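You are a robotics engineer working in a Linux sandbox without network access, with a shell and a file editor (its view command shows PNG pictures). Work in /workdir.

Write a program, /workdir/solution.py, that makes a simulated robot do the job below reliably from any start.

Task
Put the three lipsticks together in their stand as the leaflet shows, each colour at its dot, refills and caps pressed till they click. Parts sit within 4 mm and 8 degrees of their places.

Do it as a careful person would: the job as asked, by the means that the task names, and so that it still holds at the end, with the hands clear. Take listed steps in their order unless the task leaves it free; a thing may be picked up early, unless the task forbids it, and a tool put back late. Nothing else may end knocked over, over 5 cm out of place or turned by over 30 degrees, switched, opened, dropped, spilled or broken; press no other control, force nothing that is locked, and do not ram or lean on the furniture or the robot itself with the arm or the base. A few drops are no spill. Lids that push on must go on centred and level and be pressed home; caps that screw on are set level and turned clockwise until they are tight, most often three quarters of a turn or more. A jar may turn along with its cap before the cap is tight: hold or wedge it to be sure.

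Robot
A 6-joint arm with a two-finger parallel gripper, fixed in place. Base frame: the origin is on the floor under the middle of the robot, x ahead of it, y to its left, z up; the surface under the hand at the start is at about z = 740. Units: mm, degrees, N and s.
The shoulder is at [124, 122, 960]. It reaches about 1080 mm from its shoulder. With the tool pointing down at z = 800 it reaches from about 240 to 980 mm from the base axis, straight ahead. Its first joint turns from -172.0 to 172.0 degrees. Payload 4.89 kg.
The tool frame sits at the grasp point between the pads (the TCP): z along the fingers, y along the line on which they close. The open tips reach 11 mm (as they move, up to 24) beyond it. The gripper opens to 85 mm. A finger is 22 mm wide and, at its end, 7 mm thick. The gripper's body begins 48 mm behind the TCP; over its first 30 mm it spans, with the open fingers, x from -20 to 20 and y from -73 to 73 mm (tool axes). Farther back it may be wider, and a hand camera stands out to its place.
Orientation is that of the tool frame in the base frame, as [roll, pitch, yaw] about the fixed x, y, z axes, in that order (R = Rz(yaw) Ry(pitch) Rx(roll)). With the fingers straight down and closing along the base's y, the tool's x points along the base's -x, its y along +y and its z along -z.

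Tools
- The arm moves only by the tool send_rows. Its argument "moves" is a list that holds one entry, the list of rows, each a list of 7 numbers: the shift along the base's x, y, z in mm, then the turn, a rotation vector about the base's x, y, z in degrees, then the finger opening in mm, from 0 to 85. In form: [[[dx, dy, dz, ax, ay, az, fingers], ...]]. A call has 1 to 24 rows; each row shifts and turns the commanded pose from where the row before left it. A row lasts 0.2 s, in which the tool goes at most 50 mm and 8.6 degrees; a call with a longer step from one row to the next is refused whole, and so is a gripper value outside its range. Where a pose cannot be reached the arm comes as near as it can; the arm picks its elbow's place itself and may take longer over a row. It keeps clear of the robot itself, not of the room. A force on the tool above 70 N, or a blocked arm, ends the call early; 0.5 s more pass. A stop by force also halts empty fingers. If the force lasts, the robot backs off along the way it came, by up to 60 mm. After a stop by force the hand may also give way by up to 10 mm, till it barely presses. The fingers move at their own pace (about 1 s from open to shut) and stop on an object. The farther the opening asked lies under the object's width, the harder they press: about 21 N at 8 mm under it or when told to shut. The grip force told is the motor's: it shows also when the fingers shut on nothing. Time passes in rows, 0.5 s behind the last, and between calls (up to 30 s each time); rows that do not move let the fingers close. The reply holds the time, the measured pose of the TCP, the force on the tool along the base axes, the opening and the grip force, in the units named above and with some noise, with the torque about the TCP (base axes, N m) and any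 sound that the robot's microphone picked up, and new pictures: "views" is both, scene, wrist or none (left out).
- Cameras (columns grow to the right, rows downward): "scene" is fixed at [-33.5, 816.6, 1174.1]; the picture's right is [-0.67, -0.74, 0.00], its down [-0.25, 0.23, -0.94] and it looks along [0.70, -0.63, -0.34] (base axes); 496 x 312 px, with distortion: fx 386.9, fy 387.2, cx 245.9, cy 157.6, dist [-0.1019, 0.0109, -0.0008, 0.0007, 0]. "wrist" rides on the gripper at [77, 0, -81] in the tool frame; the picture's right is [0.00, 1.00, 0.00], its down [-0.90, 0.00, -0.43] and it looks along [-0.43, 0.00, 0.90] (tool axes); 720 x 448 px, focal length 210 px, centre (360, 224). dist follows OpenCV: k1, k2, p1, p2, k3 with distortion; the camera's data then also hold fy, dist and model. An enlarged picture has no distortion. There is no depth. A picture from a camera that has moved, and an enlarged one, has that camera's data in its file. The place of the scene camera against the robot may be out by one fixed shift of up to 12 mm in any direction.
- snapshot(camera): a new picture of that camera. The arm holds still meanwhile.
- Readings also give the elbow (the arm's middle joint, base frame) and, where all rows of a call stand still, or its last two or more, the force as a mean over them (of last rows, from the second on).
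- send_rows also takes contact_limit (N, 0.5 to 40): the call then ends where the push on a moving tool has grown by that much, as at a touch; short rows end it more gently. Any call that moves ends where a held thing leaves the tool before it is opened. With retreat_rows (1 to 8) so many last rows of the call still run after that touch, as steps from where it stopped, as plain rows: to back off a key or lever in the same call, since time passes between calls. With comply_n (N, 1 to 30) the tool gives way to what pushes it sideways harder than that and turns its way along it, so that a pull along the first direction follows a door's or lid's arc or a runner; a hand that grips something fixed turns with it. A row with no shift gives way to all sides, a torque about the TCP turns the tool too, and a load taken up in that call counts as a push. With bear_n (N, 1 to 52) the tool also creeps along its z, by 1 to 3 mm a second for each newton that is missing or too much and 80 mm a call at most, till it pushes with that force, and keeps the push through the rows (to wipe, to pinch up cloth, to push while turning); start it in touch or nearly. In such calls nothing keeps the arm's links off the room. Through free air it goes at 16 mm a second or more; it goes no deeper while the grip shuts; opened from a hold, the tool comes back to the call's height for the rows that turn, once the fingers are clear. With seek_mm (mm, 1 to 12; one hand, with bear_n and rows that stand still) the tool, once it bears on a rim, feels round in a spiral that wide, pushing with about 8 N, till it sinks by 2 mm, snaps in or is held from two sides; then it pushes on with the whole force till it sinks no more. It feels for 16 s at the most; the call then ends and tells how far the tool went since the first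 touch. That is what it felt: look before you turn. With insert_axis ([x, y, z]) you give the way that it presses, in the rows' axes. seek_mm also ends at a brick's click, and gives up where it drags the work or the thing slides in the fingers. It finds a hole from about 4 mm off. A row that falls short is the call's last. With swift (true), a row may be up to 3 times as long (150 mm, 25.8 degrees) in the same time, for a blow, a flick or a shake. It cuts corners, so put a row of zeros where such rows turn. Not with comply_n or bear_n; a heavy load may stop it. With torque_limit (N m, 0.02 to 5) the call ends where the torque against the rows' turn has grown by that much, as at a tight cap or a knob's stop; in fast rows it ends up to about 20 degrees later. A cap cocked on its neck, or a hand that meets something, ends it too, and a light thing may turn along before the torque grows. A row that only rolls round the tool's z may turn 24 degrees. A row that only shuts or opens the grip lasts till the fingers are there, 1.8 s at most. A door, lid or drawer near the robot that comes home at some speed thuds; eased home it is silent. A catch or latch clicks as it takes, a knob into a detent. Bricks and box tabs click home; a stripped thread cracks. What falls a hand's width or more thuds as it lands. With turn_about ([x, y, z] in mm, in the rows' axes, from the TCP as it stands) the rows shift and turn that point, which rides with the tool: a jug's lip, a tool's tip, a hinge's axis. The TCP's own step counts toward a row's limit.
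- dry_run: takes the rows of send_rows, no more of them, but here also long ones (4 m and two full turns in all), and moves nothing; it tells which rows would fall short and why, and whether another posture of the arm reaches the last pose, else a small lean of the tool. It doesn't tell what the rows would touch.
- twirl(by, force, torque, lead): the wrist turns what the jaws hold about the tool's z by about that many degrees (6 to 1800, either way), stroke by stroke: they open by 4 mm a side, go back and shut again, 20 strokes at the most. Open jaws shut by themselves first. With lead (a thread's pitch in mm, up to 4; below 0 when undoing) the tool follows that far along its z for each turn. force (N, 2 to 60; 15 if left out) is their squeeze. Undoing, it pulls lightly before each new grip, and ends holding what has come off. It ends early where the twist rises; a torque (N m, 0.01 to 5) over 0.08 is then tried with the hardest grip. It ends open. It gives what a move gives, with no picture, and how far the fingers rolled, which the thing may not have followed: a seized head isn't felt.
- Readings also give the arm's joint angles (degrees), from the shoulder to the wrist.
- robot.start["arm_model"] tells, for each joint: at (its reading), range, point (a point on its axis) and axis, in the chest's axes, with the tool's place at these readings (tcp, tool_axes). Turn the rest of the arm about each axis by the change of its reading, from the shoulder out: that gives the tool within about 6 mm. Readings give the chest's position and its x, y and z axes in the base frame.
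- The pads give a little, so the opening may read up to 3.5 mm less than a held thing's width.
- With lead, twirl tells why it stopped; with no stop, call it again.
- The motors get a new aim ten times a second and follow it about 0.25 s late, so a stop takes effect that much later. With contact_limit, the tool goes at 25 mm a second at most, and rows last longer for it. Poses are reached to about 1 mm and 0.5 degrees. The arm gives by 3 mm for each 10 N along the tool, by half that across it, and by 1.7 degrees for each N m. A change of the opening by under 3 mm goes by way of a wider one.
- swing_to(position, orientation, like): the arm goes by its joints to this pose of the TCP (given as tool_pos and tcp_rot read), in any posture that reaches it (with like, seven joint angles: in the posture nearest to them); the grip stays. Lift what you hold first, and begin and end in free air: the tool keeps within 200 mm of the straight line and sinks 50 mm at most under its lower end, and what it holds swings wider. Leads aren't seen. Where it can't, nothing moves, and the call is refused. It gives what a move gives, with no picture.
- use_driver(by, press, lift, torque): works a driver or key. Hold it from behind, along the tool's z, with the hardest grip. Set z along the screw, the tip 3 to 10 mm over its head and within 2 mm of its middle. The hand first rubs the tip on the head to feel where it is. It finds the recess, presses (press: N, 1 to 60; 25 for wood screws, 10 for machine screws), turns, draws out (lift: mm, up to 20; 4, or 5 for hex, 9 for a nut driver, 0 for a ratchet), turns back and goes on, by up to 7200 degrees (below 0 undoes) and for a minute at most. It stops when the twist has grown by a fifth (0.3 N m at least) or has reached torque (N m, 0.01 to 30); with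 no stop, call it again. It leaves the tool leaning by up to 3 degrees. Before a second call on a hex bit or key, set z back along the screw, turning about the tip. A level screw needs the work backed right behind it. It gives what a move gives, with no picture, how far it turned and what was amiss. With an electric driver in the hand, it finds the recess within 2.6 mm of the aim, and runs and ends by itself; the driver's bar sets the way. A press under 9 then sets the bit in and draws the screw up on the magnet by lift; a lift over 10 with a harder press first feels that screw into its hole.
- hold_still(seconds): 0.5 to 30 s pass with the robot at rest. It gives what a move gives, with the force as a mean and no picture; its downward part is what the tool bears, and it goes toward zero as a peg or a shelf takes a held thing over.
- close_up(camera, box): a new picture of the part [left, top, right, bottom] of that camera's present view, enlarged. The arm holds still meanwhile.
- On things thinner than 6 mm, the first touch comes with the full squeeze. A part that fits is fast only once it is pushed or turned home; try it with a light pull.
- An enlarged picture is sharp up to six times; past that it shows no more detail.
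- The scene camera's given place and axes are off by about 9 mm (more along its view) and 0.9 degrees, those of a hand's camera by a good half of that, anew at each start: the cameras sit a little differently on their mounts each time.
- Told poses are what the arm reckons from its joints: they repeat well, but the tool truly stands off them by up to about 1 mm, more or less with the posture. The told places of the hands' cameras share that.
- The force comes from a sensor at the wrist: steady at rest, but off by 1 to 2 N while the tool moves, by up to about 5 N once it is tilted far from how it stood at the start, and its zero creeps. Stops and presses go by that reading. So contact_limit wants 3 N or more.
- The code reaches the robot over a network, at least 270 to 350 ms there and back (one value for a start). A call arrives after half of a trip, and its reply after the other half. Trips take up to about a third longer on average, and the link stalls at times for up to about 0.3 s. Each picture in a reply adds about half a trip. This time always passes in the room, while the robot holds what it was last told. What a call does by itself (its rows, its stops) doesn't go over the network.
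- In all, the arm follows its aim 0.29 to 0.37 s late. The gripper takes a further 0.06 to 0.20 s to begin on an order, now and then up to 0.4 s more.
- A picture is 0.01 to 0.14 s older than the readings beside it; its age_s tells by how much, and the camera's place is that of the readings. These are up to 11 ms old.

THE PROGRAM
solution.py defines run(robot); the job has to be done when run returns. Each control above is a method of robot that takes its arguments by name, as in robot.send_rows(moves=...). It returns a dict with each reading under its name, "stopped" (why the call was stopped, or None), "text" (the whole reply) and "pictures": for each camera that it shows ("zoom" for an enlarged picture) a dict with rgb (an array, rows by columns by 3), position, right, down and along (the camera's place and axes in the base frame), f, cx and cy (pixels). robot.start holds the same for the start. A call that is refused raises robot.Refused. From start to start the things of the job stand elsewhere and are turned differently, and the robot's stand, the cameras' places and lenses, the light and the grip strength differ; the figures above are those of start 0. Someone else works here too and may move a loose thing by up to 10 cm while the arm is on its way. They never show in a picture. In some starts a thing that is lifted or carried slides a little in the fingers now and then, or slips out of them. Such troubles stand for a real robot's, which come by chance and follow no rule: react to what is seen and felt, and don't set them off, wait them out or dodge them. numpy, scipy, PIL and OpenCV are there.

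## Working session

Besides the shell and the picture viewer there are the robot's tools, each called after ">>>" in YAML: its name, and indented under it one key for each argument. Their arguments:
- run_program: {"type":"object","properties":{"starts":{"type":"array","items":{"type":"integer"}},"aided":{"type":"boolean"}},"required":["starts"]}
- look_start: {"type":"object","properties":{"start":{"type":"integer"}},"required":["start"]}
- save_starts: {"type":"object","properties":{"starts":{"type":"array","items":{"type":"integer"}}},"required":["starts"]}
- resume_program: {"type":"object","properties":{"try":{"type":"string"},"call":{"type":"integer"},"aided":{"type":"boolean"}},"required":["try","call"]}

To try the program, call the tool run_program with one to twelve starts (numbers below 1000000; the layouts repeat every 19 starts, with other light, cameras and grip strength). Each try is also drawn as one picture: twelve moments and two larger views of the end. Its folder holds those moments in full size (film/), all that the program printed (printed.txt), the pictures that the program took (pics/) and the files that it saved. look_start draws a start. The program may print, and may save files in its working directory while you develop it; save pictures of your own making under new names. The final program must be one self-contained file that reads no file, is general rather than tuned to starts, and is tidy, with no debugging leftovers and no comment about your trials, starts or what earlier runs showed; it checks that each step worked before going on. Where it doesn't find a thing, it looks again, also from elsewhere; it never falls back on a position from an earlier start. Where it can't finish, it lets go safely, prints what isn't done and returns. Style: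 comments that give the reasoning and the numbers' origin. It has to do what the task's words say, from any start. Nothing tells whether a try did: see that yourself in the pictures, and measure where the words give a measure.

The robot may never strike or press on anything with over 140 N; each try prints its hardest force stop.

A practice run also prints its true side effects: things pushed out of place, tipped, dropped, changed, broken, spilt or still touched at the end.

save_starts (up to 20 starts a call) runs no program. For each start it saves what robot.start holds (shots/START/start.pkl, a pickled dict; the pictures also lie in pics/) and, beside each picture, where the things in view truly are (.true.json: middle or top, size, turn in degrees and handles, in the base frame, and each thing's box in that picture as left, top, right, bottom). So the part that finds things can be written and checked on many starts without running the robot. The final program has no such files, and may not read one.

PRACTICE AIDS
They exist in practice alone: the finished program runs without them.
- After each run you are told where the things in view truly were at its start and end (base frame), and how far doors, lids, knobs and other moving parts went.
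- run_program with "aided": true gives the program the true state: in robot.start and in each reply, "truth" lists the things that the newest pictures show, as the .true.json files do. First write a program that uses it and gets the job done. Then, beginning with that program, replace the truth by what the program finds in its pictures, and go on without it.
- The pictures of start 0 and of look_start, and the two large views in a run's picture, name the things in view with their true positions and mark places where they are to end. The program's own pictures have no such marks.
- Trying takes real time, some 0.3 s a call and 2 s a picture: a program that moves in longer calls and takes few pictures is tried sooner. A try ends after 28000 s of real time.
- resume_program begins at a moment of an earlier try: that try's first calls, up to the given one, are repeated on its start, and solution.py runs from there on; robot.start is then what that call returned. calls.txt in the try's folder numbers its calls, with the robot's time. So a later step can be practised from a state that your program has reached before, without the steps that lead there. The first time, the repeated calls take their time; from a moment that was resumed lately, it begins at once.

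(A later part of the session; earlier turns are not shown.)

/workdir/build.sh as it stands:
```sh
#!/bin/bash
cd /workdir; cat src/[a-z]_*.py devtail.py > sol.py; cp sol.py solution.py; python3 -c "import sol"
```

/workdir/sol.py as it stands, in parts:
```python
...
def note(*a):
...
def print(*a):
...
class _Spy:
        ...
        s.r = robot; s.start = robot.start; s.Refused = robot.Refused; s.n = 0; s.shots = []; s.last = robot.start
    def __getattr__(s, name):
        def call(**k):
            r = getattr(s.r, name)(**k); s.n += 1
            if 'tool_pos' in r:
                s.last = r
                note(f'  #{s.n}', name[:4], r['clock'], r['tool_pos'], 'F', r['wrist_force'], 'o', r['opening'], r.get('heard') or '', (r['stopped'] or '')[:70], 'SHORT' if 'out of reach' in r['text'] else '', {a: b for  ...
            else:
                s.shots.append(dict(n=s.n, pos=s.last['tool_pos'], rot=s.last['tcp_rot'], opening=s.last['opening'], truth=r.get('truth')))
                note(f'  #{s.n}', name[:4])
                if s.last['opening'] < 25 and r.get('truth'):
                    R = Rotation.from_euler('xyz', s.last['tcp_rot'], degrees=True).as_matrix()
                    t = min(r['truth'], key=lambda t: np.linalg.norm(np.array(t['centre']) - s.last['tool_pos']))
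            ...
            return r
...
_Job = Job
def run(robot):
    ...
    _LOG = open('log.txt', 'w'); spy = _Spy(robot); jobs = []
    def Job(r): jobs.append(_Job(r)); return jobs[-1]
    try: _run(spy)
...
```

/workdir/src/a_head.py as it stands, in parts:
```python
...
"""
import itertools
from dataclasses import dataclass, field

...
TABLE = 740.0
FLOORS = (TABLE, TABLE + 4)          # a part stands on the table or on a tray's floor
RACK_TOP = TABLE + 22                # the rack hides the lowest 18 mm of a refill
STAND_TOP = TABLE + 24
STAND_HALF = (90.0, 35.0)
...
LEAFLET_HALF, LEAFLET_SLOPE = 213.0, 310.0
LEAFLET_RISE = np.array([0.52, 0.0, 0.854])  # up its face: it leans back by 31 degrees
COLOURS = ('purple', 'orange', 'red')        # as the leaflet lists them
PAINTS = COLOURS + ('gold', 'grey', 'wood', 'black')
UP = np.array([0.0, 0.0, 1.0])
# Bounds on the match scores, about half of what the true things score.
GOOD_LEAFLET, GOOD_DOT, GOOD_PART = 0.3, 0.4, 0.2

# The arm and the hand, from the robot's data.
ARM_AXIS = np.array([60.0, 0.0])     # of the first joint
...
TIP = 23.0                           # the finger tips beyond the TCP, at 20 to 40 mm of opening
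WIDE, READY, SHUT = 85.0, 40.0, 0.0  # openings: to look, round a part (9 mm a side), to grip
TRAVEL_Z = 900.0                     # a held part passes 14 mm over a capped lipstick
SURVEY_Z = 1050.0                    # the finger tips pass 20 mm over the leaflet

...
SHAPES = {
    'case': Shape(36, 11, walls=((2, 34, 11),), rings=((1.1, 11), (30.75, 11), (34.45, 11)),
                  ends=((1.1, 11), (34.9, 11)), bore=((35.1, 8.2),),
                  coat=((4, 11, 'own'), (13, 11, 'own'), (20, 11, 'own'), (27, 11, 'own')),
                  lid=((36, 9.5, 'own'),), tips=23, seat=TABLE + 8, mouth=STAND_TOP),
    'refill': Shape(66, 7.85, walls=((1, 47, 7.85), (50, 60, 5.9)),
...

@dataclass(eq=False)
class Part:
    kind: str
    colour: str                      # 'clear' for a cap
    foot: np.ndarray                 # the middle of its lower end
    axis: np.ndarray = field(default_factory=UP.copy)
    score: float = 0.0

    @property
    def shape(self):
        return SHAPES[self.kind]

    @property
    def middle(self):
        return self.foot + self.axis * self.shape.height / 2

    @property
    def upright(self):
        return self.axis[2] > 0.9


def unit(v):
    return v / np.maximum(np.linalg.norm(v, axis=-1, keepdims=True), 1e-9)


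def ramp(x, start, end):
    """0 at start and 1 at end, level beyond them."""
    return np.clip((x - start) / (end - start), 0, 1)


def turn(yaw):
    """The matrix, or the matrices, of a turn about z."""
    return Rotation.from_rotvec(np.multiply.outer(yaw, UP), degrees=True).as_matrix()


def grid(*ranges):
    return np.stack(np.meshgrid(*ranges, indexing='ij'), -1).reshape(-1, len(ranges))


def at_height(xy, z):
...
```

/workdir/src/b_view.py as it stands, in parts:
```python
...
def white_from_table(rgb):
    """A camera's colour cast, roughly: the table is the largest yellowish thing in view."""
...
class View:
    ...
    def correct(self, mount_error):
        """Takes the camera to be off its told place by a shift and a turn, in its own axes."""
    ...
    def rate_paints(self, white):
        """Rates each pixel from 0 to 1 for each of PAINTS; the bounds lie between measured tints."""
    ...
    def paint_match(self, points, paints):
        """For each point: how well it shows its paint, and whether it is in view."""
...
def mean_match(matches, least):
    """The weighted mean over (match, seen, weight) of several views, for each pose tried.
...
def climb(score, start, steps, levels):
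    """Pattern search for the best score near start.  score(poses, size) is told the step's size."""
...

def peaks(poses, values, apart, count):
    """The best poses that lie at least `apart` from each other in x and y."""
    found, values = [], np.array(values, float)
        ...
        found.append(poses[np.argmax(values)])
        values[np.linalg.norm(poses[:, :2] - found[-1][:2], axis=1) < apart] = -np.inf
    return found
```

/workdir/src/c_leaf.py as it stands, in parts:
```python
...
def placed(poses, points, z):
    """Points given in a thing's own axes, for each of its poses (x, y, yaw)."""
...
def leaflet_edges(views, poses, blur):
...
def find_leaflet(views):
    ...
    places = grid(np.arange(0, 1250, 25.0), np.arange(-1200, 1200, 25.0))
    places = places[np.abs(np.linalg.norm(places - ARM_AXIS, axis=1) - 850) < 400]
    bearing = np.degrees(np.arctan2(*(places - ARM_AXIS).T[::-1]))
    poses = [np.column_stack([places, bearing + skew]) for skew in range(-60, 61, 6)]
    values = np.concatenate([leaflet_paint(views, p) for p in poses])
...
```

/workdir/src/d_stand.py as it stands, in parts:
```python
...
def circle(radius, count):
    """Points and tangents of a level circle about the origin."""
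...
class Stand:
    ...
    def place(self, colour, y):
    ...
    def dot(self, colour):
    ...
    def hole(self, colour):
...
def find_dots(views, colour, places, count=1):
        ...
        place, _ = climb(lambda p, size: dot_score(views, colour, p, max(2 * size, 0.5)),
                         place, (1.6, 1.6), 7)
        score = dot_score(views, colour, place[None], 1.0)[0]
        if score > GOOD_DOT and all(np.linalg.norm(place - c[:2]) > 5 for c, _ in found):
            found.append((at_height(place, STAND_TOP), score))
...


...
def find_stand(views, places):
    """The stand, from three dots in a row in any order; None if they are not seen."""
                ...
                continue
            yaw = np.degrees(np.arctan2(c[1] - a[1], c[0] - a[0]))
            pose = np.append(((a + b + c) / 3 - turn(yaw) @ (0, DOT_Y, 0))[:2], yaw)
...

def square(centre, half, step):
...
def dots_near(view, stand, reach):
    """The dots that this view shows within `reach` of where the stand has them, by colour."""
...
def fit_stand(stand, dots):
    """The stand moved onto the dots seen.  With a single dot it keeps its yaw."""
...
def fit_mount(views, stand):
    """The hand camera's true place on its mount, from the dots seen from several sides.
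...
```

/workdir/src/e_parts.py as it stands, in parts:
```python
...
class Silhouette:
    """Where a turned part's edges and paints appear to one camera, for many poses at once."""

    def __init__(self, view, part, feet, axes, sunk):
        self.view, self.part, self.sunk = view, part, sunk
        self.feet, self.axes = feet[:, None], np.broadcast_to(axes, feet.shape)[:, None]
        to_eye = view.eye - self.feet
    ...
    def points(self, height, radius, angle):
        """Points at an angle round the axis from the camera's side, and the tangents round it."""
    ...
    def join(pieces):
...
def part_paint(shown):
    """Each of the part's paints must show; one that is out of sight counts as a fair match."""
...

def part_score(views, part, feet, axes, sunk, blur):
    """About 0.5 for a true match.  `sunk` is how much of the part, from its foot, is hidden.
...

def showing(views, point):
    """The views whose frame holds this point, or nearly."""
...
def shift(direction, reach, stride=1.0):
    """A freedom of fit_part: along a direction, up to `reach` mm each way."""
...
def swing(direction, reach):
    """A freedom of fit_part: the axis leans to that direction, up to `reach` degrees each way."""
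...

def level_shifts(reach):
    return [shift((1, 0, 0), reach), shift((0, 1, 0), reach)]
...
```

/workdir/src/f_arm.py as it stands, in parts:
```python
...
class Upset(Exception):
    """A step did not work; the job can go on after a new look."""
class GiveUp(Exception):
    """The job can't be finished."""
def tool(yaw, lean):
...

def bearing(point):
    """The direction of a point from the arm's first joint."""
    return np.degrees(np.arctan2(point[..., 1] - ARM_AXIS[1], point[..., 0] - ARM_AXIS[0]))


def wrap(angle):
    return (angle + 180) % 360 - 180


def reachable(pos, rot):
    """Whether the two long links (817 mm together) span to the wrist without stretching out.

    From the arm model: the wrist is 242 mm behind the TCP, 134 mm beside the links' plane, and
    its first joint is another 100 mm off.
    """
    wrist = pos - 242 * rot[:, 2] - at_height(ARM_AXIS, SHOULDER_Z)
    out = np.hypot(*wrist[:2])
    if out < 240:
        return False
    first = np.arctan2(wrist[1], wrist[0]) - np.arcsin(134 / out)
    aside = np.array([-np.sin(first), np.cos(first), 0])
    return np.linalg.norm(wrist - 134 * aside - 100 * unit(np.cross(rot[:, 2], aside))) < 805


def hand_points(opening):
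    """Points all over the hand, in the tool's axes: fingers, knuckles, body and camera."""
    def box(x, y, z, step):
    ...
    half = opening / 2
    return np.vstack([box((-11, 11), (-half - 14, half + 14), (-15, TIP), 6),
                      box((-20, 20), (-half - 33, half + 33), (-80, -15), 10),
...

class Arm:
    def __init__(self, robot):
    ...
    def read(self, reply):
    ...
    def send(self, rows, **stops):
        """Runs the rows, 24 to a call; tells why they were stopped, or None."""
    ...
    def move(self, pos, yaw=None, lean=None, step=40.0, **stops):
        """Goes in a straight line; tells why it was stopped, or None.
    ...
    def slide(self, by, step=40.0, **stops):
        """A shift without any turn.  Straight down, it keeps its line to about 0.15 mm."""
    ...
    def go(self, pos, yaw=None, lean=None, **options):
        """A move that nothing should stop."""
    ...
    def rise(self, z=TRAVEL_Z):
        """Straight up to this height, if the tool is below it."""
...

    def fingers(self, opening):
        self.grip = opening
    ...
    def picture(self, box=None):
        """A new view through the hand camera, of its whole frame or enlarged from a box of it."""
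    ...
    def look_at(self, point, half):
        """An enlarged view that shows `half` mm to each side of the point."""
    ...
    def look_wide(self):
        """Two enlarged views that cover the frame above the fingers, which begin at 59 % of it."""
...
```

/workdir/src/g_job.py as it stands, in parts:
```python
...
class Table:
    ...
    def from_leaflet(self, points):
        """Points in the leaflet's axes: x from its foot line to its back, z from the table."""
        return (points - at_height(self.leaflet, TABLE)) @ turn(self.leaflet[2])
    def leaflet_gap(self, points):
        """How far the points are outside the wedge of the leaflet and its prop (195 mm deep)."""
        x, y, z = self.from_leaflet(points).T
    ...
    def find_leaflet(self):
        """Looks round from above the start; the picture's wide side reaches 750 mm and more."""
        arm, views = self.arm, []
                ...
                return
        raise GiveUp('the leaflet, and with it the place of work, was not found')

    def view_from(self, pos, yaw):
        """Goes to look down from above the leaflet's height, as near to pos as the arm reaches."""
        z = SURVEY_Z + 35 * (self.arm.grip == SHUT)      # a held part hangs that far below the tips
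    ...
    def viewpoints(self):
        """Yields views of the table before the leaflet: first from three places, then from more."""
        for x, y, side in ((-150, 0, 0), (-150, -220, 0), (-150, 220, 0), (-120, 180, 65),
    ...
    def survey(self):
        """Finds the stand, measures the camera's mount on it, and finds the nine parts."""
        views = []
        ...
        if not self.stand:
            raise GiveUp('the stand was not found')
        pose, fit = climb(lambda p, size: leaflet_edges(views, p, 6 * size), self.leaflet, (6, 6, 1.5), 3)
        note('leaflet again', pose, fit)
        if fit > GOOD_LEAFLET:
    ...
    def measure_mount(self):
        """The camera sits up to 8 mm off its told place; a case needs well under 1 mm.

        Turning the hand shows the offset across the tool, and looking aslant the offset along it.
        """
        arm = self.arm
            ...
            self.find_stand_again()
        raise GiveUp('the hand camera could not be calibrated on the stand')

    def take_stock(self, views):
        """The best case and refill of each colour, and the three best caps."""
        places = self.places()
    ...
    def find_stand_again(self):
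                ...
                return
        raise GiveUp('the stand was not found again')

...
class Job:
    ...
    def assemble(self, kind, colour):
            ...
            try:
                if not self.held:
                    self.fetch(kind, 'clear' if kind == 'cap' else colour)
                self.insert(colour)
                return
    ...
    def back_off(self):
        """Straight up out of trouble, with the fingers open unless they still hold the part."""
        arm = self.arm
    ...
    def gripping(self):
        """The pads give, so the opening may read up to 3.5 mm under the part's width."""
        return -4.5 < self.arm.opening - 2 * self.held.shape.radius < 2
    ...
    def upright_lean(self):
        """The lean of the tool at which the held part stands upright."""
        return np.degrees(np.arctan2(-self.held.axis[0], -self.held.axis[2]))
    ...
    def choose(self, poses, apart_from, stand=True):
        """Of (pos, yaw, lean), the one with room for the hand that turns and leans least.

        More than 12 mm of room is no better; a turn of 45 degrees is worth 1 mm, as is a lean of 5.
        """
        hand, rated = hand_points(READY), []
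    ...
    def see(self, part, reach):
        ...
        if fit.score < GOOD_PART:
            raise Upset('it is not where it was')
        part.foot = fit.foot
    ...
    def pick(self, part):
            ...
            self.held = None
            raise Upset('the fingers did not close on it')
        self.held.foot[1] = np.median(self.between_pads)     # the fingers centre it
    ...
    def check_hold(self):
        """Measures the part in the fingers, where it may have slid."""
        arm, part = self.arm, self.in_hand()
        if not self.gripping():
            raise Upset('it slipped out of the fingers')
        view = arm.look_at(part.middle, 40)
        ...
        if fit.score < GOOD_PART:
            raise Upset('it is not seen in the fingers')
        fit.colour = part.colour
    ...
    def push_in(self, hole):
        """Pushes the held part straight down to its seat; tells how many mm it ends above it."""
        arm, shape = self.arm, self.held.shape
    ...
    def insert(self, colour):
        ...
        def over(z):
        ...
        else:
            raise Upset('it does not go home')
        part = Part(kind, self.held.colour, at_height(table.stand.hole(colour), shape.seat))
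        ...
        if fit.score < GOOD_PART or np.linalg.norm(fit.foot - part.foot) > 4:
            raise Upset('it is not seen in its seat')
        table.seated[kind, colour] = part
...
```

```bash
cd /workdir && cp -r src src_v2 && python3 - <<'E'
p='src/a_head.py'; s=open(p).read()
s=s.replace("from dataclasses import dataclass, field","from dataclasses import dataclass, field, replace")
s=s.replace("import itertools\n","import contextlib\nimport itertools\n")
old=s[s.index("@dataclass(eq=False)\nclass Part:"):s.index("def unit(v):")]
new='''@dataclass(eq=False)
class Part:
    kind: str
    colour: str                      # 'clear' for a cap; '' to match it by its edges alone
    foot: np.ndarray                 # the middle of the end that belongs at the bottom
    axis: np.ndarray = field(default_factory=UP.copy)
    sunk: float = 0.0                # how much of it, from the foot, is hidden in what it stands in
    score: float = 0.0

    @property
    def shape(self):
        return SHAPES[self.kind]

    @property
    def middle(self):
        return self.foot + self.axis * self.shape.height / 2

    @property
    def upright(self):
        return self.axis[2] > 0.7

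    @property
    def lying(self):
        return abs(self.axis[2]) < 0.7

    @property
    def floor(self):
        """The z of what it rests on."""
        return self.middle[2] - (self.shape.radius if self.lying else self.shape.height / 2)

    def moved(self, shift, rot=np.eye(3)):
        return replace(self, foot=shift + rot @ self.foot, axis=rot @ self.axis)

    def reversed(self):
        return replace(self, foot=self.foot + self.axis * self.shape.height, axis=-self.axis)


'''
s=s.replace(old,new)
s=s.replace('''WIDE, READY, SHUT''','''FINGER = 11.0                        # half a finger's width
WIDE, READY, SHUT''')
s=s.replace('''SURVEY_Z = 1050.0 ''','''TURNING_LEANS = (35.0, -55.0)        # a quarter turn apart; past 35 the camera meets the table
SURVEY_Z = 1050.0 ''')
open(p,'w').write(s)

p='src/e_parts.py'; s=open(p).read()
s=s.replace('''    def __init__(self, view, part, feet, axes, sunk):
        self.view, self.part, self.sunk = view, part, sunk
''','''    def __init__(self, view, part, feet, axes):
        self.view, self.part = view, part
''').replace("self.sunk","self.part.sunk")
old=s[s.index("def part_score("):s.index("def showing(")]
s=s.replace(old,'''def part_score(views, part, feet, axes, blur):
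    """About 0.5 for a true match."""
    shown = [Silhouette(v, part, feet, axes) for v in views]
    edges = mean_match([s.edges(blur) for s in shown], 0.6)
    return edges * (0.1 + 0.9 * np.sqrt(part_paint(shown))) if part.colour else edges


''')
old=s[s.index("def level_shifts("):]
s=s.replace(old,'''def level_moves(part, reach):
    """The freedoms of a part on a level floor; one that lies can turn as well."""
    turning = [swing(np.cross(UP, part.axis), 2 * reach)] if part.lying else []
    return [shift((1, 0, 0), reach), shift((0, 1, 0), reach)] + turning


def fit_part(views, part, freedoms, step=0.6):
    """The part moved to where it matches best, with its score.

    All poses within the freedoms are tried, `step` mm apart, since a part has many edges side by
    side that would trap a plain climb; the best is then refined.
    """
    views, moves = showing(views, part.middle), np.array([move for move, _ in freedoms])
    if not views:
        return replace(part, score=0.0)

    def pose(amounts):
        change = amounts @ moves
        axes = unit(part.axis + change[..., 3:])
        return part.middle + change[..., :3] - axes * part.shape.height / 2, axes

    def score(amounts, blur):
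        return part_score(views, part, *pose(amounts), blur)

    tried = grid(*[step * np.arange(-(reach // step), reach // step + 1) for _, reach in freedoms])
    values = np.concatenate([score(some, 0.8 * step)
                             for some in np.array_split(tried, len(tried) // 2000 + 1)])
    best, _ = climb(lambda amounts, size: score(amounts, max(0.8 * step * size, 0.35)),
                    tried[np.argmax(values)], np.full(len(moves), step / 2), 4)
    foot, axis = pose(best)
    return replace(part, foot=foot, axis=axis, score=float(score(best[None], 0.5)[0]))


def best_of(parts):
    return max(parts, key=lambda part: part.score)


def distinct(parts):
    """Best first, and of two that would be in each other only the better."""
    kept = []
    for part in sorted(parts, key=lambda p: -p.score):
        if all(np.linalg.norm(part.middle - k.middle) > 15 for k in kept):
            kept.append(part)
    return kept


def find_standing(views, part, places, count):
    """The best matches of such a part, upright or on its head, on one of the places."""
    feet = places + UP * part.shape.height * (not part.upright)
    paint = part_paint([Silhouette(v, part, feet, part.axis) for v in views])
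    return [fit_part(views, replace(part, foot=foot), level_moves(part, 6) + [shift(UP, 2)], 2)
            for foot in peaks(feet, paint, 14, count)]


def find_lying(views, part, places, count):
    """The best matches of such a part that lies with its middle over one of the places."""
    middles, half = places + UP * part.shape.radius, part.shape.height / 2
    # Only places that show the part's vivid paint nearby are worth trying in all directions:
    # a case or a refill has it at its middle, a cap at its ends.
    vivid = PAINTS.index(part.colour if part.kind == 'case' else 'gold')
    ring = circle(20 if part.kind == 'cap' else 4, 16)[0]
    shows = mean_match([(*v.paint_match(middles[:, None] + ring, vivid), 1.0) for v in views], 0.5)
    middles = middles[np.argsort(-shows)[:1200]]
    poses = np.hstack([np.tile(middles, (24, 1)), np.repeat(circle(1, 24)[0], len(middles), 0)])
    axes = poses[:, 3:]
    paint = part_paint([Silhouette(v, part, poses[:, :3] - half * axes, axes) for v in views])
    guesses = [replace(part, foot=pose[:3] - half * pose[3:], axis=pose[3:])
               for pose in peaks(poses, paint, 10, count)]
    return [fit_part(views, either, level_moves(guess, 8) + [shift(UP, 2)], 2)
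            for guess in guesses for either in (guess, guess.reversed())]
''')
open(p,'w').write(s)

p='src/f_arm.py'; s=open(p).read()
s=s.replace('''def bearing(point):
    """The direction of a point from the arm's first joint."""
    return np.degrees(np.arctan2(point[..., 1] - ARM_AXIS[1], point[..., 0] - ARM_AXIS[0]))


def wrap(angle):
    return (angle + 180) % 360 - 180


''','')
s=s.replace("box((-11, 11), (-half - 14","box((-FINGER, FINGER), (-half - 14")
s=s.replace('''    def fingers(self, opening):''','''    def straighten(self):
        """Takes a steep lean back, lest the wrist sweep through the leaflet on the next way."""
        if abs(self.lean) > 32:
            self.go(self.pos, self.yaw, np.clip(self.lean, -20, 20))

    def travel(self, pos, yaw, lean):
        """Up, and across to above this pose."""
        self.rise()
        self.straighten()
        if abs(lean) > 32:
            self.go(at_height(pos, TRAVEL_Z), yaw, np.clip(lean, -20, 20))
        self.go(at_height(pos, TRAVEL_Z), yaw, lean)

    @property
    def clicked(self):
        return 'snap' in self.heard or 'click' in self.heard

    def fingers(self, opening):''')
open(p,'w').write(s)

p='src/a_head.py'; s=open(p).read()
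s+='''

def wrap(angle):
    return (angle + 180) % 360 - 180


def heading(v):
    return np.degrees(np.arctan2(v[..., 1], v[..., 0]))


def bearing(point):
    """The direction of a point from the arm's first joint."""
    return heading(point[..., :2] - ARM_AXIS)


def apart(a, b):
    """The level distance between points."""
    return np.linalg.norm(a[..., :2] - b[..., :2], axis=-1)
'''
open(p,'w').write(s)
p='src/c_leaf.py'; s=open(p).read()
s=s.replace('''    places = places[np.abs(np.linalg.norm(places - ARM_AXIS, axis=1) - 850) < 400]
    bearing = np.degrees(np.arctan2(*(places - ARM_AXIS).T[::-1]))
    poses = [np.column_stack([places, bearing + skew]) for skew in range(-60, 61, 6)]''','''    places = places[np.abs(apart(places, ARM_AXIS) - 850) < 400]
    poses = [np.column_stack([places, bearing(places) + skew]) for skew in range(-60, 61, 6)]''')
open(p,'w').write(s)
p='src/b_view.py'; s=open(p).read()
s=s.replace('''def peaks(poses, values, apart, count):
    """The best poses that lie at least `apart` from each other in x and y."""''','''def peaks(poses, values, spacing, count):
    """The best poses that lie at least `spacing` from each other in x and y."""''').replace("values[np.linalg.norm(poses[:, :2] - found[-1][:2], axis=1) < apart] = -np.inf","values[apart(poses, found[-1]) < spacing] = -np.inf")
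open(p,'w').write(s)
p='src/d_stand.py'; s=open(p).read()
s=s.replace("place, (1.6, 1.6), 7)","place[:2], (1.6, 1.6), 7)").replace("all(np.linalg.norm(place - c[:2]) > 5 for c, _ in found)","all(apart(place, other) > 5 for other, _ in found)")
s=s.replace("yaw = np.degrees(np.arctan2(c[1] - a[1], c[0] - a[0]))","yaw = heading(c - a)")
open(p,'w').write(s)
E
cat > src/g_table.py <<'E'


# ---------------------------------------------------------------------------------------------
# What is known of the things on the table, and the looking that keeps it up to date
# ---------------------------------------------------------------------------------------------
def own_colour(kind, colour):
    return 'clear' if kind == 'cap' else colour


class Table:
    def __init__(self, arm):
        self.arm = arm
        self.leaflet = self.stand = None
        self.loose = []          # parts on the table, in a tray or in the rack
        self.seated = {}         # parts in the stand, by (kind, colour of their dot)
        self.spots = []          # level places that parts were taken from

    # -- room for the hand --------------------------------------------------------------------
    def from_leaflet(self, points):
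        """Points in the leaflet's axes: x from its foot line to its back, z from the table."""
        return (points - at_height(self.leaflet, TABLE)) @ turn(self.leaflet[2])

    def leaflet_gap(self, points):
        """How far the points are outside the wedge of the leaflet and its prop (195 mm deep)."""
        x, y, z = self.from_leaflet(points).T
        return np.max([z * LEAFLET_RISE[0] - x * LEAFLET_RISE[2], np.abs(y) - LEAFLET_HALF,
                       z - LEAFLET_SLOPE * LEAFLET_RISE[2], x - 195], 0)

    def stand_gap(self, points):
        x, y, z = ((points - at_height(self.stand.pose, STAND_TOP)) @ turn(self.stand.pose[2])).T
        return np.max([np.abs(x) - STAND_HALF[0], np.abs(y) - STAND_HALF[1], z], 0)

    def over_stand(self, points):
        return self.stand_gap(at_height(points, TABLE)) < 0

    def gap(self, points, target):
        """The least distance of the points from the known things, but for those at the target."""
        gaps = [self.leaflet_gap(points)]
        if not self.over_stand(target):
            gaps.append(self.stand_gap(points))
        for part in self.loose + list(self.seated.values()):
            if apart(part.middle, target) > 8:
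                along = (points - part.middle) @ part.axis
                aside = np.linalg.norm(points - part.middle - np.outer(along, part.axis), axis=1)
                gaps.append(np.maximum(aside - part.shape.radius,
                                       np.abs(along) - part.shape.height / 2))
        return np.min(gaps)

    def room(self, pose):
        """How near the hand comes to anything in this pose; -inf if the arm can't take it."""
        pos, yaw, lean = pose
        rot = tool(yaw, lean)
        if (abs(wrap(yaw - bearing(pos))) > 125 or not reachable(pos, rot)
                or not reachable(at_height(pos, TRAVEL_Z), rot)):
            return -np.inf
        return self.gap(pos + HAND @ rot.T, target=pos + (TIP + 10) * rot[:, 2])

    def choose(self, poses):
        """Of (pos, yaw, lean), the one with room for the hand that turns and leans least.

        More than 12 mm of room is no better.  A turn of 45 degrees costs 1 mm, as does a lean of 5.
        """
        worth = [min(self.room((pos, yaw, lean)), 12) - abs(wrap(yaw - bearing(pos))) / 45
                 - abs(lean) / 5 for pos, yaw, lean in poses]
        if max(worth, default=-np.inf) == -np.inf:
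            raise Upset('the place is out of reach')
        note('choose', self.room(poses[np.argmax(worth)]), wrap(poses[np.argmax(worth)][1] - bearing(poses[np.argmax(worth)][0])), poses[np.argmax(worth)][2])
        return poses[np.argmax(worth)]

    # -- first looks --------------------------------------------------------------------------
    def set_white(self, views):
        self.arm.white = white_from_table(np.vstack([view.rgb for view in views]))
        for view in views:
            view.rate_paints(self.arm.white)

    def find_leaflet(self):
        """Looks round from above the start; the picture's wide side reaches 750 mm and more."""
        arm, views = self.arm, []
        arm.rise(SURVEY_Z + 80)
        pos = arm.pos
        for lean, sides in ((0, (-70, 0, 70)), (20, (105, 35, -35, -105))):
            for side in sides:
                arm.move(pos, bearing(pos) + side, lean)    # a pose that falls short serves too
                views.append(arm.picture())
            self.set_white(views)
            self.leaflet, fit = find_leaflet(views)
            note('leaflet', self.leaflet, fit)
            if fit > GOOD_LEAFLET:
                return
        raise GiveUp('the leaflet, and with it the place of work, was not found')

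    def view_from(self, pos, yaw):
        """Goes to look down from above the leaflet's height, as near to pos as the arm reaches."""
        arm, ahead = self.arm, bearing(pos)
        yaw, outward = ahead + np.clip(wrap(yaw - ahead), -110, 110), turn(ahead)[:, 0]
        z = SURVEY_Z + (35 if arm.grip == SHUT else 0)       # a held part hangs below the tips
        pos = at_height(ARM_AXIS, z) + outward * max(apart(pos, ARM_AXIS), 330)
        while not reachable(pos, tool(yaw, 0)):
            pos -= 10 * outward
        arm.rise()
        arm.straighten()
        if self.leaflet_gap(np.linspace(arm.pos, pos, 20)).min() < 110:
            arm.rise(z)
        if arm.grip != SHUT:
            arm.grip = WIDE
        arm.move(pos, yaw, 0)

    def viewpoints(self):
        """Yields views of the table before the leaflet: first from three places, then from more."""
        for x, y, side in ((-150, 0, 0), (-150, -220, 0), (-150, 220, 0), (-120, 180, 65),
                           (-300, 100, 20), (-300, -100, -20), (-120, -180, -65)):
            if self.stand:      # the parts are to both sides of the stand
                y += self.from_leaflet(at_height(self.stand.pose, TABLE))[1]
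            self.view_from(placed(self.leaflet[None], np.array([[x, y, 0]]), 0.0)[0, 0],
                           self.leaflet[2] + side)
            yield self.arm.look_wide()

    def places(self, around=None, reach=0):
        """Points 4 mm apart where a thing may rest: round a point, or anywhere near the leaflet."""
        if around is None:
            own = at_height(grid(np.arange(-480, 100, 4.0), np.arange(-640, 640, 4.0)), 0.0)
            places = placed(self.leaflet[None], own, np.mean(FLOORS))[0]
        else:
            places = at_height(square(around, reach, 4.0), np.mean(FLOORS))
        if self.stand:
            places[self.over_stand(places), 2] = STAND_TOP
        return places[self.leaflet_gap(places) > 0]

    def survey(self):
        """Finds the stand, measures the camera's mount on it, and finds the nine parts."""
        views = []
        for count, pair in enumerate(self.viewpoints(), 1):
            if not views:
                self.set_white(pair)
            views += pair
            if not self.stand:
                self.stand = find_stand(pair, self.places())
                if self.stand:
                    self.measure_mount()
                    for view in views:
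                        view.correct(self.arm.mount_error)
            if self.stand and count >= 3:
                self.take_stock(views)
                if len(self.loose) == 9:
                    break
        if not self.stand:
            raise GiveUp('the stand was not found')
        pose, fit = climb(lambda poses, size: leaflet_edges(views, poses, 6 * size),
                          self.leaflet, (6, 6, 1.5), 3)
        note('leaflet again', pose, fit)
        if fit > GOOD_LEAFLET:
            self.leaflet = pose

    def measure_mount(self):
        """The camera sits up to 8 mm off its told place; a case needs well under 1 mm.

        Turning the hand shows the offset across the tool, and looking aslant the offset along it.
        """
        arm, hand = self.arm, hand_points(WIDE)
        for _ in range(3):
            centre, views = at_height(self.stand.pose, STAND_TOP), []
            ahead = bearing(centre)
            for side, offset in ((0, (0, 0, 200)), (-75, (-30, 0, 136)), (0, (-40, 90, 136)),
                                 (0, (-40, -90, 136)), (75, (-30, 0, 136)), (0, (20, 0, 136))):
                pos, rot = centre + turn(ahead) @ offset, tool(ahead + side, 0)
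                if reachable(pos, rot) and self.leaflet_gap(pos + hand @ rot.T).min() > 25:
                    arm.move(pos, ahead + side, 0)
                    views.append(arm.look_at(centre, 75))
            error, stand, miss = fit_mount(views, self.stand)
            note('mount', error, stand.pose, miss)
            if miss < 0.4:
                arm.mount_error, self.stand = error, stand
                return
            self.find_stand_again()
        raise GiveUp('the hand camera could not be calibrated on the stand')

    def take_stock(self, views):
        """The best case and refill of each colour, and the three best caps."""
        places = self.places()
        places = places[~self.over_stand(places)]
        found = find_standing(views, Part('cap', 'clear', None), places, 12)
        for colour in COLOURS:
            found += find_standing(views, Part('case', colour, None), places, 3)
            found += find_standing(views, Part('refill', colour, None, sunk=RACK_DEPTH), places, 3)
        self.loose = []
        for part in distinct(found):
            note('stock', part)
            wanted = 3 if part.kind == 'cap' else 1
            if part.score > GOOD_PART and len(self.known(part.kind, part.colour)) < wanted:
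                self.loose.append(part)

    def known(self, kind, colour):
        return [p for p in self.loose if p.kind == kind and (kind == 'cap' or p.colour == colour)]

    # -- looking again ------------------------------------------------------------------------
    def views_round(self, point, half):
        """Yields views of the table round a point from three sides, past any held part."""
        for side, beyond in ((-45, 50), (45, 50), (0, -30)):
            yaw = bearing(point) + side
            self.view_from(point + beyond * turn(yaw)[:, 0], yaw)
            yield self.arm.look_at(at_height(point, STAND_TOP), half)

    def close_views(self, point):
        """Two enlarged views of a point from the height of travel, from its left and its right."""
        views, self.arm.grip = [], READY
        for sign in (-1, 1):
            self.arm.travel(*self.choose([(at_height(point, TRAVEL_Z), bearing(point) + sign * side, lean)
                                          for side in (50, 80) for lean in (0, 15, 30)]))
            views.append(self.arm.look_at(point, 55))
        return views

    def find_stand_again(self):
        """Looks for the stand round its last place."""
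        old, views = at_height(self.stand.pose, TABLE), []
        for view in self.views_round(old, 190):
            views.append(view)
            new = find_stand(views, self.places(old, 200))
            if new:
                self.move_stand(new)
                return
        raise GiveUp('the stand was not found again')

    def move_stand(self, stand):
        """What is seated in the stand has moved with it."""
        self.stand = stand
        for kind, colour in self.seated:
            self.seated[kind, colour] = self.at_home(kind, colour)

    def at_home(self, kind, colour):
        """The part as it belongs.  Its colours don't count there: a cap shows the refill's."""
        shape = SHAPES[kind]
        return Part(kind, '', at_height(self.stand.hole(colour), shape.seat),
                    sunk=0 if kind == 'cap' else shape.mouth - shape.seat)

    def look_in_stand(self, kind, colour):
        """The part if it is at its place in the stand, home or up to 12 mm short of it."""
        guess = self.at_home(kind, colour).moved(6 * UP)
        part = fit_part(self.close_views(guess.middle), guess,
                        level_moves(guess, 5) + [shift(UP, 6)], step=1)
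        note('in stand', part)
        return part if part.score > SURE_PART else None

    def look_for(self, kind, colour, views, places):
        """The part, however it rests on one of the places, if a close look bears the match out."""
        part = Part(kind, own_colour(kind, colour), None)
        found = find_lying(views, part, places, 8)
        if kind == 'refill':
            found += find_standing(views, replace(part, sunk=RACK_DEPTH), places, 4)
        else:
            found += find_standing(views, part, places, 8)
            found += find_standing(views, replace(part, axis=-UP), places, 4)
        others = self.loose + list(self.seated.values())
        guesses = [p for p in distinct(found) if p.score > GOOD_PART / 2
                   and all(np.linalg.norm(p.middle - other.middle) > 18 for other in others)]
        note('guesses', *guesses)
        for guess in guesses[:3]:
            with contextlib.suppress(Upset):
                close = self.close_views(guess.middle)
                fits = [fit_part(close, either, level_moves(guess, 5) + [shift(UP, 3)], step=1)
                        for either in (guess, guess.reversed())]     # its ends look much alike
                note('close', *fits)
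                if best_of(fits).score > SURE_PART:
                    return best_of(fits)
        return None

    def search(self, kind, colour, last_seen):
        """Looks for a part: in the stand and round where it was last seen, then all over."""
        part, views = None, []
        if last_seen is not None:
            if apart(last_seen, self.stand.hole(colour)) < 60:
                part = self.look_in_stand(kind, colour)
            part = part or self.look_for(kind, colour, list(self.views_round(last_seen, 160)),
                                         self.places(last_seen, 170))
        if not part:
            for count, pair in enumerate(self.viewpoints(), 1):
                views = views[-4:] + pair
                if count % 2 and count >= 3:
                    part = self.look_for(kind, colour, views, self.places())
                    if part:
                        break
        if not part:
            raise GiveUp(f'the {own_colour(kind, colour)} {kind} was not found')
        return part
E
rm src/g_job.py; cat > src/h_job.py <<'E'


# ---------------------------------------------------------------------------------------------
# The job
# ---------------------------------------------------------------------------------------------
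def grip_pose(part, yaw, lean):
    """The tool's pose with the fingers round the part."""
    dip = FINGER * abs(np.sin(np.radians(lean)))     # of a leaning finger's lower corner
    if part.upright:
        tips = part.foot + UP * (part.shape.tips + dip / 2)
    else:
        tips = part.foot + part.axis * 0.4 * part.shape.height
    if part.lying:
        tips[2] = part.floor + 3 + dip
    return tips - TIP * tool(yaw, lean)[:, 2], yaw, lean


def turning_grips(part):
    """The grips from which a quarter turn of the lean sets a lying part upright."""
    yaws = heading(-part.axis), heading(part.axis)
    return [grip_pose(part, yaw, lean) for yaw, lean in zip(yaws, TURNING_LEANS)]


class Job:
    def __init__(self, robot):
        self.arm = Arm(robot)
        self.table = Table(self.arm)
        self.held = None         # the part in the fingers, in the tool's axes
        self.last_seen = None    # where to begin looking if the part being worked on is missing

    def work(self):
        self.table.find_leaflet()
        self.table.survey()
        for kind, colour in STEPS:
            self.assemble(kind, colour)
            self.table.seated[kind, colour] = self.table.at_home(kind, colour)
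        self.arm.rise(TRAVEL_Z + 60)

    def assemble(self, kind, colour):
        """Brings one part home.  A fallen part takes up to three rounds to be set up again."""
        self.last_seen, self.arm.heard = None, ''
        for _ in range(12):
            try:
                if self.held:
                    self.set_down()
                part = self.locate(kind, colour)
                home = self.table.at_home(kind, colour).foot
                if (apart(part.foot, home) < 8 and abs(part.foot[2] - home[2]) < 2
                        and (kind == 'case' or self.arm.clicked)):
                    return
                self.pick(part)
                if part.upright:
                    self.insert(colour)
                    return
            except Upset as upset:
                print(f'The {kind} for the {colour} lipstick: {upset}.')
                self.back_off()
        raise GiveUp(f'the {kind} for the {colour} lipstick did not go in')

    def locate(self, kind, colour):
        """The part to take next; it no longer counts as in the way."""
        known = self.table.known(kind, colour)
        if known and self.last_seen is None:
            part = best_of(known)
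            self.table.loose.remove(part)
        else:
            part = self.table.search(kind, colour, self.last_seen)
        self.last_seen = part.middle
        return part

    def back_off(self):
        """Straight up out of trouble, with the fingers open unless they still hold the part."""
        arm = self.arm
        if self.held:
            arm.fingers(SHUT)
            if not self.gripping():
                self.last_seen, self.held = self.in_hand().middle, None
        if not self.held:
            arm.fingers(READY)
        arm.move(at_height(arm.pos, max(arm.pos[2], TRAVEL_Z)))

    def let_go(self):
        """Leaves the hand empty and clear of everything."""
        for _ in range(3):
            with contextlib.suppress(Upset, self.arm.robot.Refused):
                self.back_off()
                if self.held:
                    self.set_down()
                return

    # -- holding ------------------------------------------------------------------------------
    def gripping(self):
        """The pads give, so the opening may read up to 3.5 mm under the part's width."""
        return -4.5 < self.arm.opening - 2 * self.held.shape.radius < 2

    def hold(self, part):
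        self.held = replace(part, sunk=0.0).moved(-self.arm.pos @ self.arm.rot, self.arm.rot.T)

    def in_hand(self):
        if not self.held:
            raise Upset('it slipped out of the fingers')
        return self.held.moved(self.arm.pos, self.arm.rot)

    def upright_lean(self):
        """The lean of the tool at which the held part stands upright."""
        return np.degrees(np.arctan2(-self.held.axis[0], -self.held.axis[2]))

    def release(self):
        self.arm.fingers(READY - 4)
        self.held = None
        self.arm.rise()

    def check_hold(self):
        """Measures the part in the fingers, where it may have slid."""
        arm = self.arm
        if not self.gripping():
            raise Upset('it slipped out of the fingers')
        view = arm.look_at(self.in_hand().middle, 40)
        part, side = replace(self.in_hand(), colour=''), arm.rot[:, 1]    # the fingers shade it
        # One view hardly tells depth.  Most slides go along the part, so that is tried first, and
        # a slide to the side or a swing counts only if it fits clearly better.
        fit = fit_part([view], part, [shift(part.axis, 8), shift(side, 2)], step=0.4)
        ahead, ray = np.cross(side, part.axis), unit(part.middle - view.eye)
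        free = fit_part([view], fit, [shift(np.cross(side, ray), 12), shift(ray, 12, 4),
                                      swing(ahead, 16)])
        note('hold', fit, (fit.foot - part.foot) @ arm.rot, 'free', (free.foot - fit.foot) @ arm.rot, free.axis @ ahead, free.score - fit.score)
        if free.score > fit.score + 0.06 and np.linalg.norm(free.foot - fit.foot) > 2:
            note('SLID')
            fit = free
        if fit.score < GOOD_PART:
            raise Upset('it is not seen in the fingers')
        self.hold(replace(fit, colour=self.held.colour))

    # -- picking and setting down -------------------------------------------------------------
    def grips(self, part):
        ahead = bearing(part.middle)
        if part.lying:
            # Without room for a turning grip it is taken from above and laid down better.
            return ([pose for pose in turning_grips(part) if self.table.room(pose) > 8]
                    or [grip_pose(part, heading(sign * part.axis), lean)
                        for sign in (-1, 1) for lean in (0, 20)])
        leans = (0, 10, 15, 20, 25, 30) if part.upright else TURNING_LEANS
        return [grip_pose(part, ahead + side, lean) for lean in leans for side in range(-90, 91, 15)]

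    def see(self, part, reach):
        """Looks at a loose part from here; gives it as it is seen, and the view."""
        view = self.arm.look_at(part.middle, 45)
        fit = fit_part([view], part, level_moves(part, reach))
        note('see', fit, fit.foot - part.foot)
        if fit.score < GOOD_PART:
            raise Upset('it is not where it was')
        return fit, view

    def pick(self, part):
        arm, table = self.arm, self.table
        pos, yaw, lean = table.choose(self.grips(part))
        arm.grip = READY
        arm.travel(pos, yaw, lean)
        part, far = self.see(part, 8)
        # Someone may move it while the hand comes down: a last look from 10 mm over its top.
        top = 2 * part.middle[2] - part.floor
        arm.go(at_height(grip_pose(part, yaw, lean)[0], top + 10 + TIP), yaw, lean)
        part, near = self.see(part, 4)
        if not table.over_stand(part.middle):
            # Only on the right floor do the two views, and the part's size in them, agree.
            ray = part.middle - near.eye
            part = best_of(fit_part([far, near], part.moved(ray * (z - part.floor) / ray[2]),
                                    level_moves(part, 1.5)) for z in FLOORS)
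            note('floor', part)
            if not part.sunk and all(apart(part.middle, spot) > 20 for spot in table.spots):
                table.spots.append(at_height(part.middle, part.floor))
        pos = grip_pose(part, yaw, lean)[0]
        # A finger that comes down on a tray's rim beside a fallen part may still take it.
        if arm.move(pos, yaw, lean, step=5, contact_limit=4) and np.linalg.norm(arm.pos - pos) > 8:
            raise Upset('the fingers met something on their way down')
        arm.fingers(SHUT)
        self.hold(part)
        note('grip', arm.opening, self.held.foot, self.held.axis)
        if not self.gripping():
            self.held = None
            raise Upset('the fingers did not close on it')
        self.held.foot[1] = self.held.axis[1] = 0.0       # the pads centre and align it

    def set_down(self):
        """Puts the held part where one stood before: upright if the grip allows, else lying."""
        arm, table, poses, roomy = self.arm, self.table, [], []
        low, high = min(TURNING_LEANS) - 7, max(TURNING_LEANS) + 7
        lean = min((wrap(self.upright_lean() + by) for by in (0, 90, -90)),
                   key=lambda lean: not low < lean < high)
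        for spot, side in itertools.product(table.spots, range(-120, 121, 15)):
            yaw = bearing(spot) + side
            part = self.held.moved(np.zeros(3), tool(yaw, lean))
            pos = spot - at_height(part.middle, part.floor)
            part = part.moved(pos)
            poses.append((pos, yaw, lean))
            if (table.gap(np.array([part.foot, part.reversed().foot]), target=ARM_AXIS) > 25
                    and (part.upright or max(map(table.room, turning_grips(part))) > 12)):
                roomy.append(poses[-1])
        pos, yaw, lean = table.choose(roomy or poses)
        arm.travel(pos, yaw, lean)
        arm.go(pos + 12 * UP, yaw, lean)
        arm.slide(-17 * UP, step=3, contact_limit=4)
        if not self.gripping():
            raise Upset('it slipped out of the fingers')
        part = self.in_hand()
        note('set down', part)
        table.loose.append(replace(part, axis=UP if part.upright else unit(at_height(part.axis, 0.0))))
        self.last_seen = None
        self.release()

    # -- inserting ----------------------------------------------------------------------------
    def over_hole(self, colour, z, yaw):
        """The tool's pose that has the held part upright over its hole, with its foot at z."""
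        lean = self.upright_lean()
        return at_height(self.table.stand.hole(colour), z) - tool(yaw, lean) @ self.held.foot, yaw, lean

    def carry(self, colour):
        """Goes over the hole and measures the stand from there, where the arm errs as it will
        when inserting.  The held part may hide two dots; one will do if it has not moved."""
        table = self.table
        for _ in range(3):
            stand = table.stand
            pos, yaw, lean = table.choose([
                self.over_hole(colour, self.held.shape.seat, bearing(stand.hole(colour)) + side)
                for side in range(-90, 91, 15)])
            self.arm.travel(pos, yaw, lean)
            view = self.arm.look_at((stand.hole(colour) + stand.dot(stand.order[1])) / 2, 80)
            dots = dots_near(view, stand, 6)
            seen = fit_stand(stand, dots)
            note('stand', len(dots), seen.pose - stand.pose)
            if len(dots) > 1 or dots and apart(seen.pose, stand.pose) < 2:
                table.move_stand(seen)
                return yaw
            table.find_stand_again()
        raise Upset('the dots of the stand are not seen')

    def push_in(self, hole):
        """Pushes the held part straight down to its seat; tells how many mm it ends above it."""
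        arm = self.arm

        def short():
            if not self.gripping():
                raise Upset('it slipped out of the fingers')
            return self.in_hand().foot[2] - self.held.shape.seat

        # The joints stick and slip by about 0.4 mm sideways: nudge till it is centred.
        for nudges in range(6):
            miss = at_height(hole - self.in_hand().foot, 0.0)
            if np.linalg.norm(miss) < 0.45:
                break
            arm.slide(0.7 * miss)
        arm.heard = ''
        # A chamfer may stop a push as it centres the part, so push on while that gains anything.
        for _ in range(4):
            before = short()
            arm.slide(-UP * (before + 5), step=3, contact_limit=8)
            note('INSERT', self.held.kind, 'nudges', nudges, miss[:2], 'short', short(), arm.heard)
            if short() < 2.5 or short() > before - 0.5:
                break
        if short() > 5:         # it stands on the rim: feel round for the hole
            arm.send([[0] * 6 + [SHUT]] * 3, bear_n=10, seek_mm=4, insert_axis=[0, 0, -1])
            note('SEEK', short(), arm.heard)
        if short() < 5 and self.held.kind != 'case' and not arm.clicked:
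            arm.slide(-10 * UP, step=2, contact_limit=20)
            note('PRESS', short(), arm.heard)
        return short()

    def insert(self, colour):
        arm, table = self.arm, self.table
        kind, mouth = self.held.kind, self.held.shape.mouth
        yaw = self.carry(colour)
        self.check_hold()
        for attempt in range(3):
            arm.go(*self.over_hole(colour, mouth + 10, yaw))
            self.check_hold()
            arm.go(*self.over_hole(colour, mouth + 4, yaw))
            short = self.push_in(table.stand.hole(colour))
            # A case makes no sound.  Another part that is pressed to its depth twice is home too.
            if arm.clicked or abs(short) < 2.5 and (kind == 'case' or attempt > 0):
                break
            arm.slide(UP * (mouth + 10 - self.in_hand().foot[2]))
        else:
            raise Upset('it does not go home')
        home = table.at_home(kind, colour)
        self.last_seen = home.middle
        self.release()
        fit = fit_part([arm.look_at(home.middle, 45)], home, level_moves(home, 5))
        note('seated', fit, fit.foot - home.foot)
        if fit.score < SURE_PART:
            raise Upset('it is not seen in its seat')


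def run(robot):
    job = Job(robot)
    try:
        job.work()
    except (GiveUp, Upset, robot.Refused) as why:
        job.let_go()
        left = [f'{kind} ({colour})' for kind, colour in STEPS if (kind, colour) not in job.table.seated]
        print(f'Not finished, as {why}.  Not in the stand: {", ".join(left)}.')
E
python3 - <<'E'
p='/workdir/src/a_head.py'; s=open(p).read()
s=s.replace("RACK_TOP = TABLE + 22                # the rack hides the lowest 18 mm of a refill","RACK_DEPTH = 18.0                    # the rack hides that much of a refill")
s=s.replace('''GOOD_LEAFLET, GOOD_DOT, GOOD_PART = 0.3, 0.4, 0.2
''','''GOOD_LEAFLET, GOOD_DOT, GOOD_PART = 0.3, 0.4, 0.2
SURE_PART = 0.28                     # stricter, where a part may just as well be missing
''')
s=s.replace('''

@dataclass(eq=False)''','''STEPS = list(itertools.product(SHAPES, COLOURS))     # as on the leaflet: cases, refills, caps


@dataclass(eq=False)''')
open(p,'w').write(s)
p='/workdir/src/f_arm.py'; s=open(p).read()
s=s.replace('''class Arm:''','''HAND = hand_points(READY)


class Arm:''')
open(p,'w').write(s)
p='/workdir/src/h_job.py'; s=open(p).read()
s=s.replace('''        if not self.held:
            raise Upset('it slipped out of the fingers')
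        return self.held.moved''','''        return self.held.moved''')
open(p,'w').write(s)
E
./build.sh
```

```text
(no output)
```

```bash
cd /workdir && python3 - <<'E'
p='src/g_table.py'; s=open(p).read()
s=s.replace('''    def gap(self, points, target):
        """The least distance of the points from the known things, but for those at the target."""
        gaps = [self.leaflet_gap(points)]
        if not self.over_stand(target):
            gaps.append(self.stand_gap(points))
        for part in self.loose + list(self.seated.values()):
            if apart(part.middle, target) > 8:''','''    def gap(self, points, target=None):
        """The least distance of the points from the known things, but for those at the target."""
        gaps = [self.leaflet_gap(points)]
        if target is None or not self.over_stand(target):
            gaps.append(self.stand_gap(points))
        for part in self.loose + list(self.seated.values()):
            if target is None or apart(part.middle, target) > 8:''').replace("target=pos + (TIP + 10) * rot[:, 2]","target=pos + TIP * rot[:, 2]")
open(p,'w').write(s)
p='src/h_job.py'; s=open(p).read()
s=s.replace(", target=ARM_AXIS)",")")
open(p,'w').write(s)
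p='devtail.py'; s=open(p).read()
s=s.replace('''            r = getattr(s.r, name)(**k); s.n += 1
''','''            r = s.inject(name, k) or getattr(s.r, name)(**k); s.n += 1
''').replace('''    def __getattr__(s, name):''','''        s.rng = np.random.default_rng(int(np.sum(robot.start['pictures']['wrist']['rgb'][::7, ::7]))); s.since = None; s.plan = None; s.dropped = set(); s.job = None
    def inject(s, name, k):
        if name != 'send_rows' or not DROP: return None
        rows = k['moves'][0]; job = s.job
        if not job.held: s.since = None; return None
        if not np.any(np.array(rows)[:, :6]): return None
        step = len(job.table.seated)
        if s.since is None:
            s.since = 0; s.plan = s.rng.choice(PHASES) if step not in s.dropped and s.rng.random() < DROP else None
        s.since += 1
        if s.since != s.plan: return None
        s.dropped.add(step); cut = int(s.rng.integers(0, len(rows)))
        rows = rows[:cut] + [r[:6] + [s.last['opening'] + 9] for r in (rows + [[0] * 7] * 3)[cut:cut + 3]]
        a = s.r.send_rows(moves=[rows], views='none'); b = s.r.send_rows(moves=[[[0] * 7]], views='none')
        note('DROP', STEPS[step], 'phase', s.plan, a['tool_pos'], a.get('heard'), b.get('heard'))
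        return dict(b, stopped='the held thing left the tool')
    def __getattr__(s, name):''').replace("def Job(r): jobs.append(_Job(r)); return jobs[-1]","def Job(r): jobs.append(_Job(r)); spy.job = jobs[-1]; return jobs[-1]")
open(p,'w').write(s)
E
cat > build.sh <<'E'
#!/bin/bash
cd /workdir; cat src/[a-z]_*.py devtail.py > sol.py; echo "DROP = ${1:-0}; PHASES = [${2:-1,2,2,2,3,4}]" >> sol.py; cp sol.py solution.py; python3 -c "import sol"
E
cat > lg.sh <<'E'
#!/bin/bash
# short story of a run
grep -E '^(DROP|!!|guesses|close|in stand|set down|SLID|SEEK|PRESS|END)' $1/log.txt | cut -c1-${2:-230}
E
chmod +x lg.sh; ./build.sh 0.35
```

```text
(no output)
```

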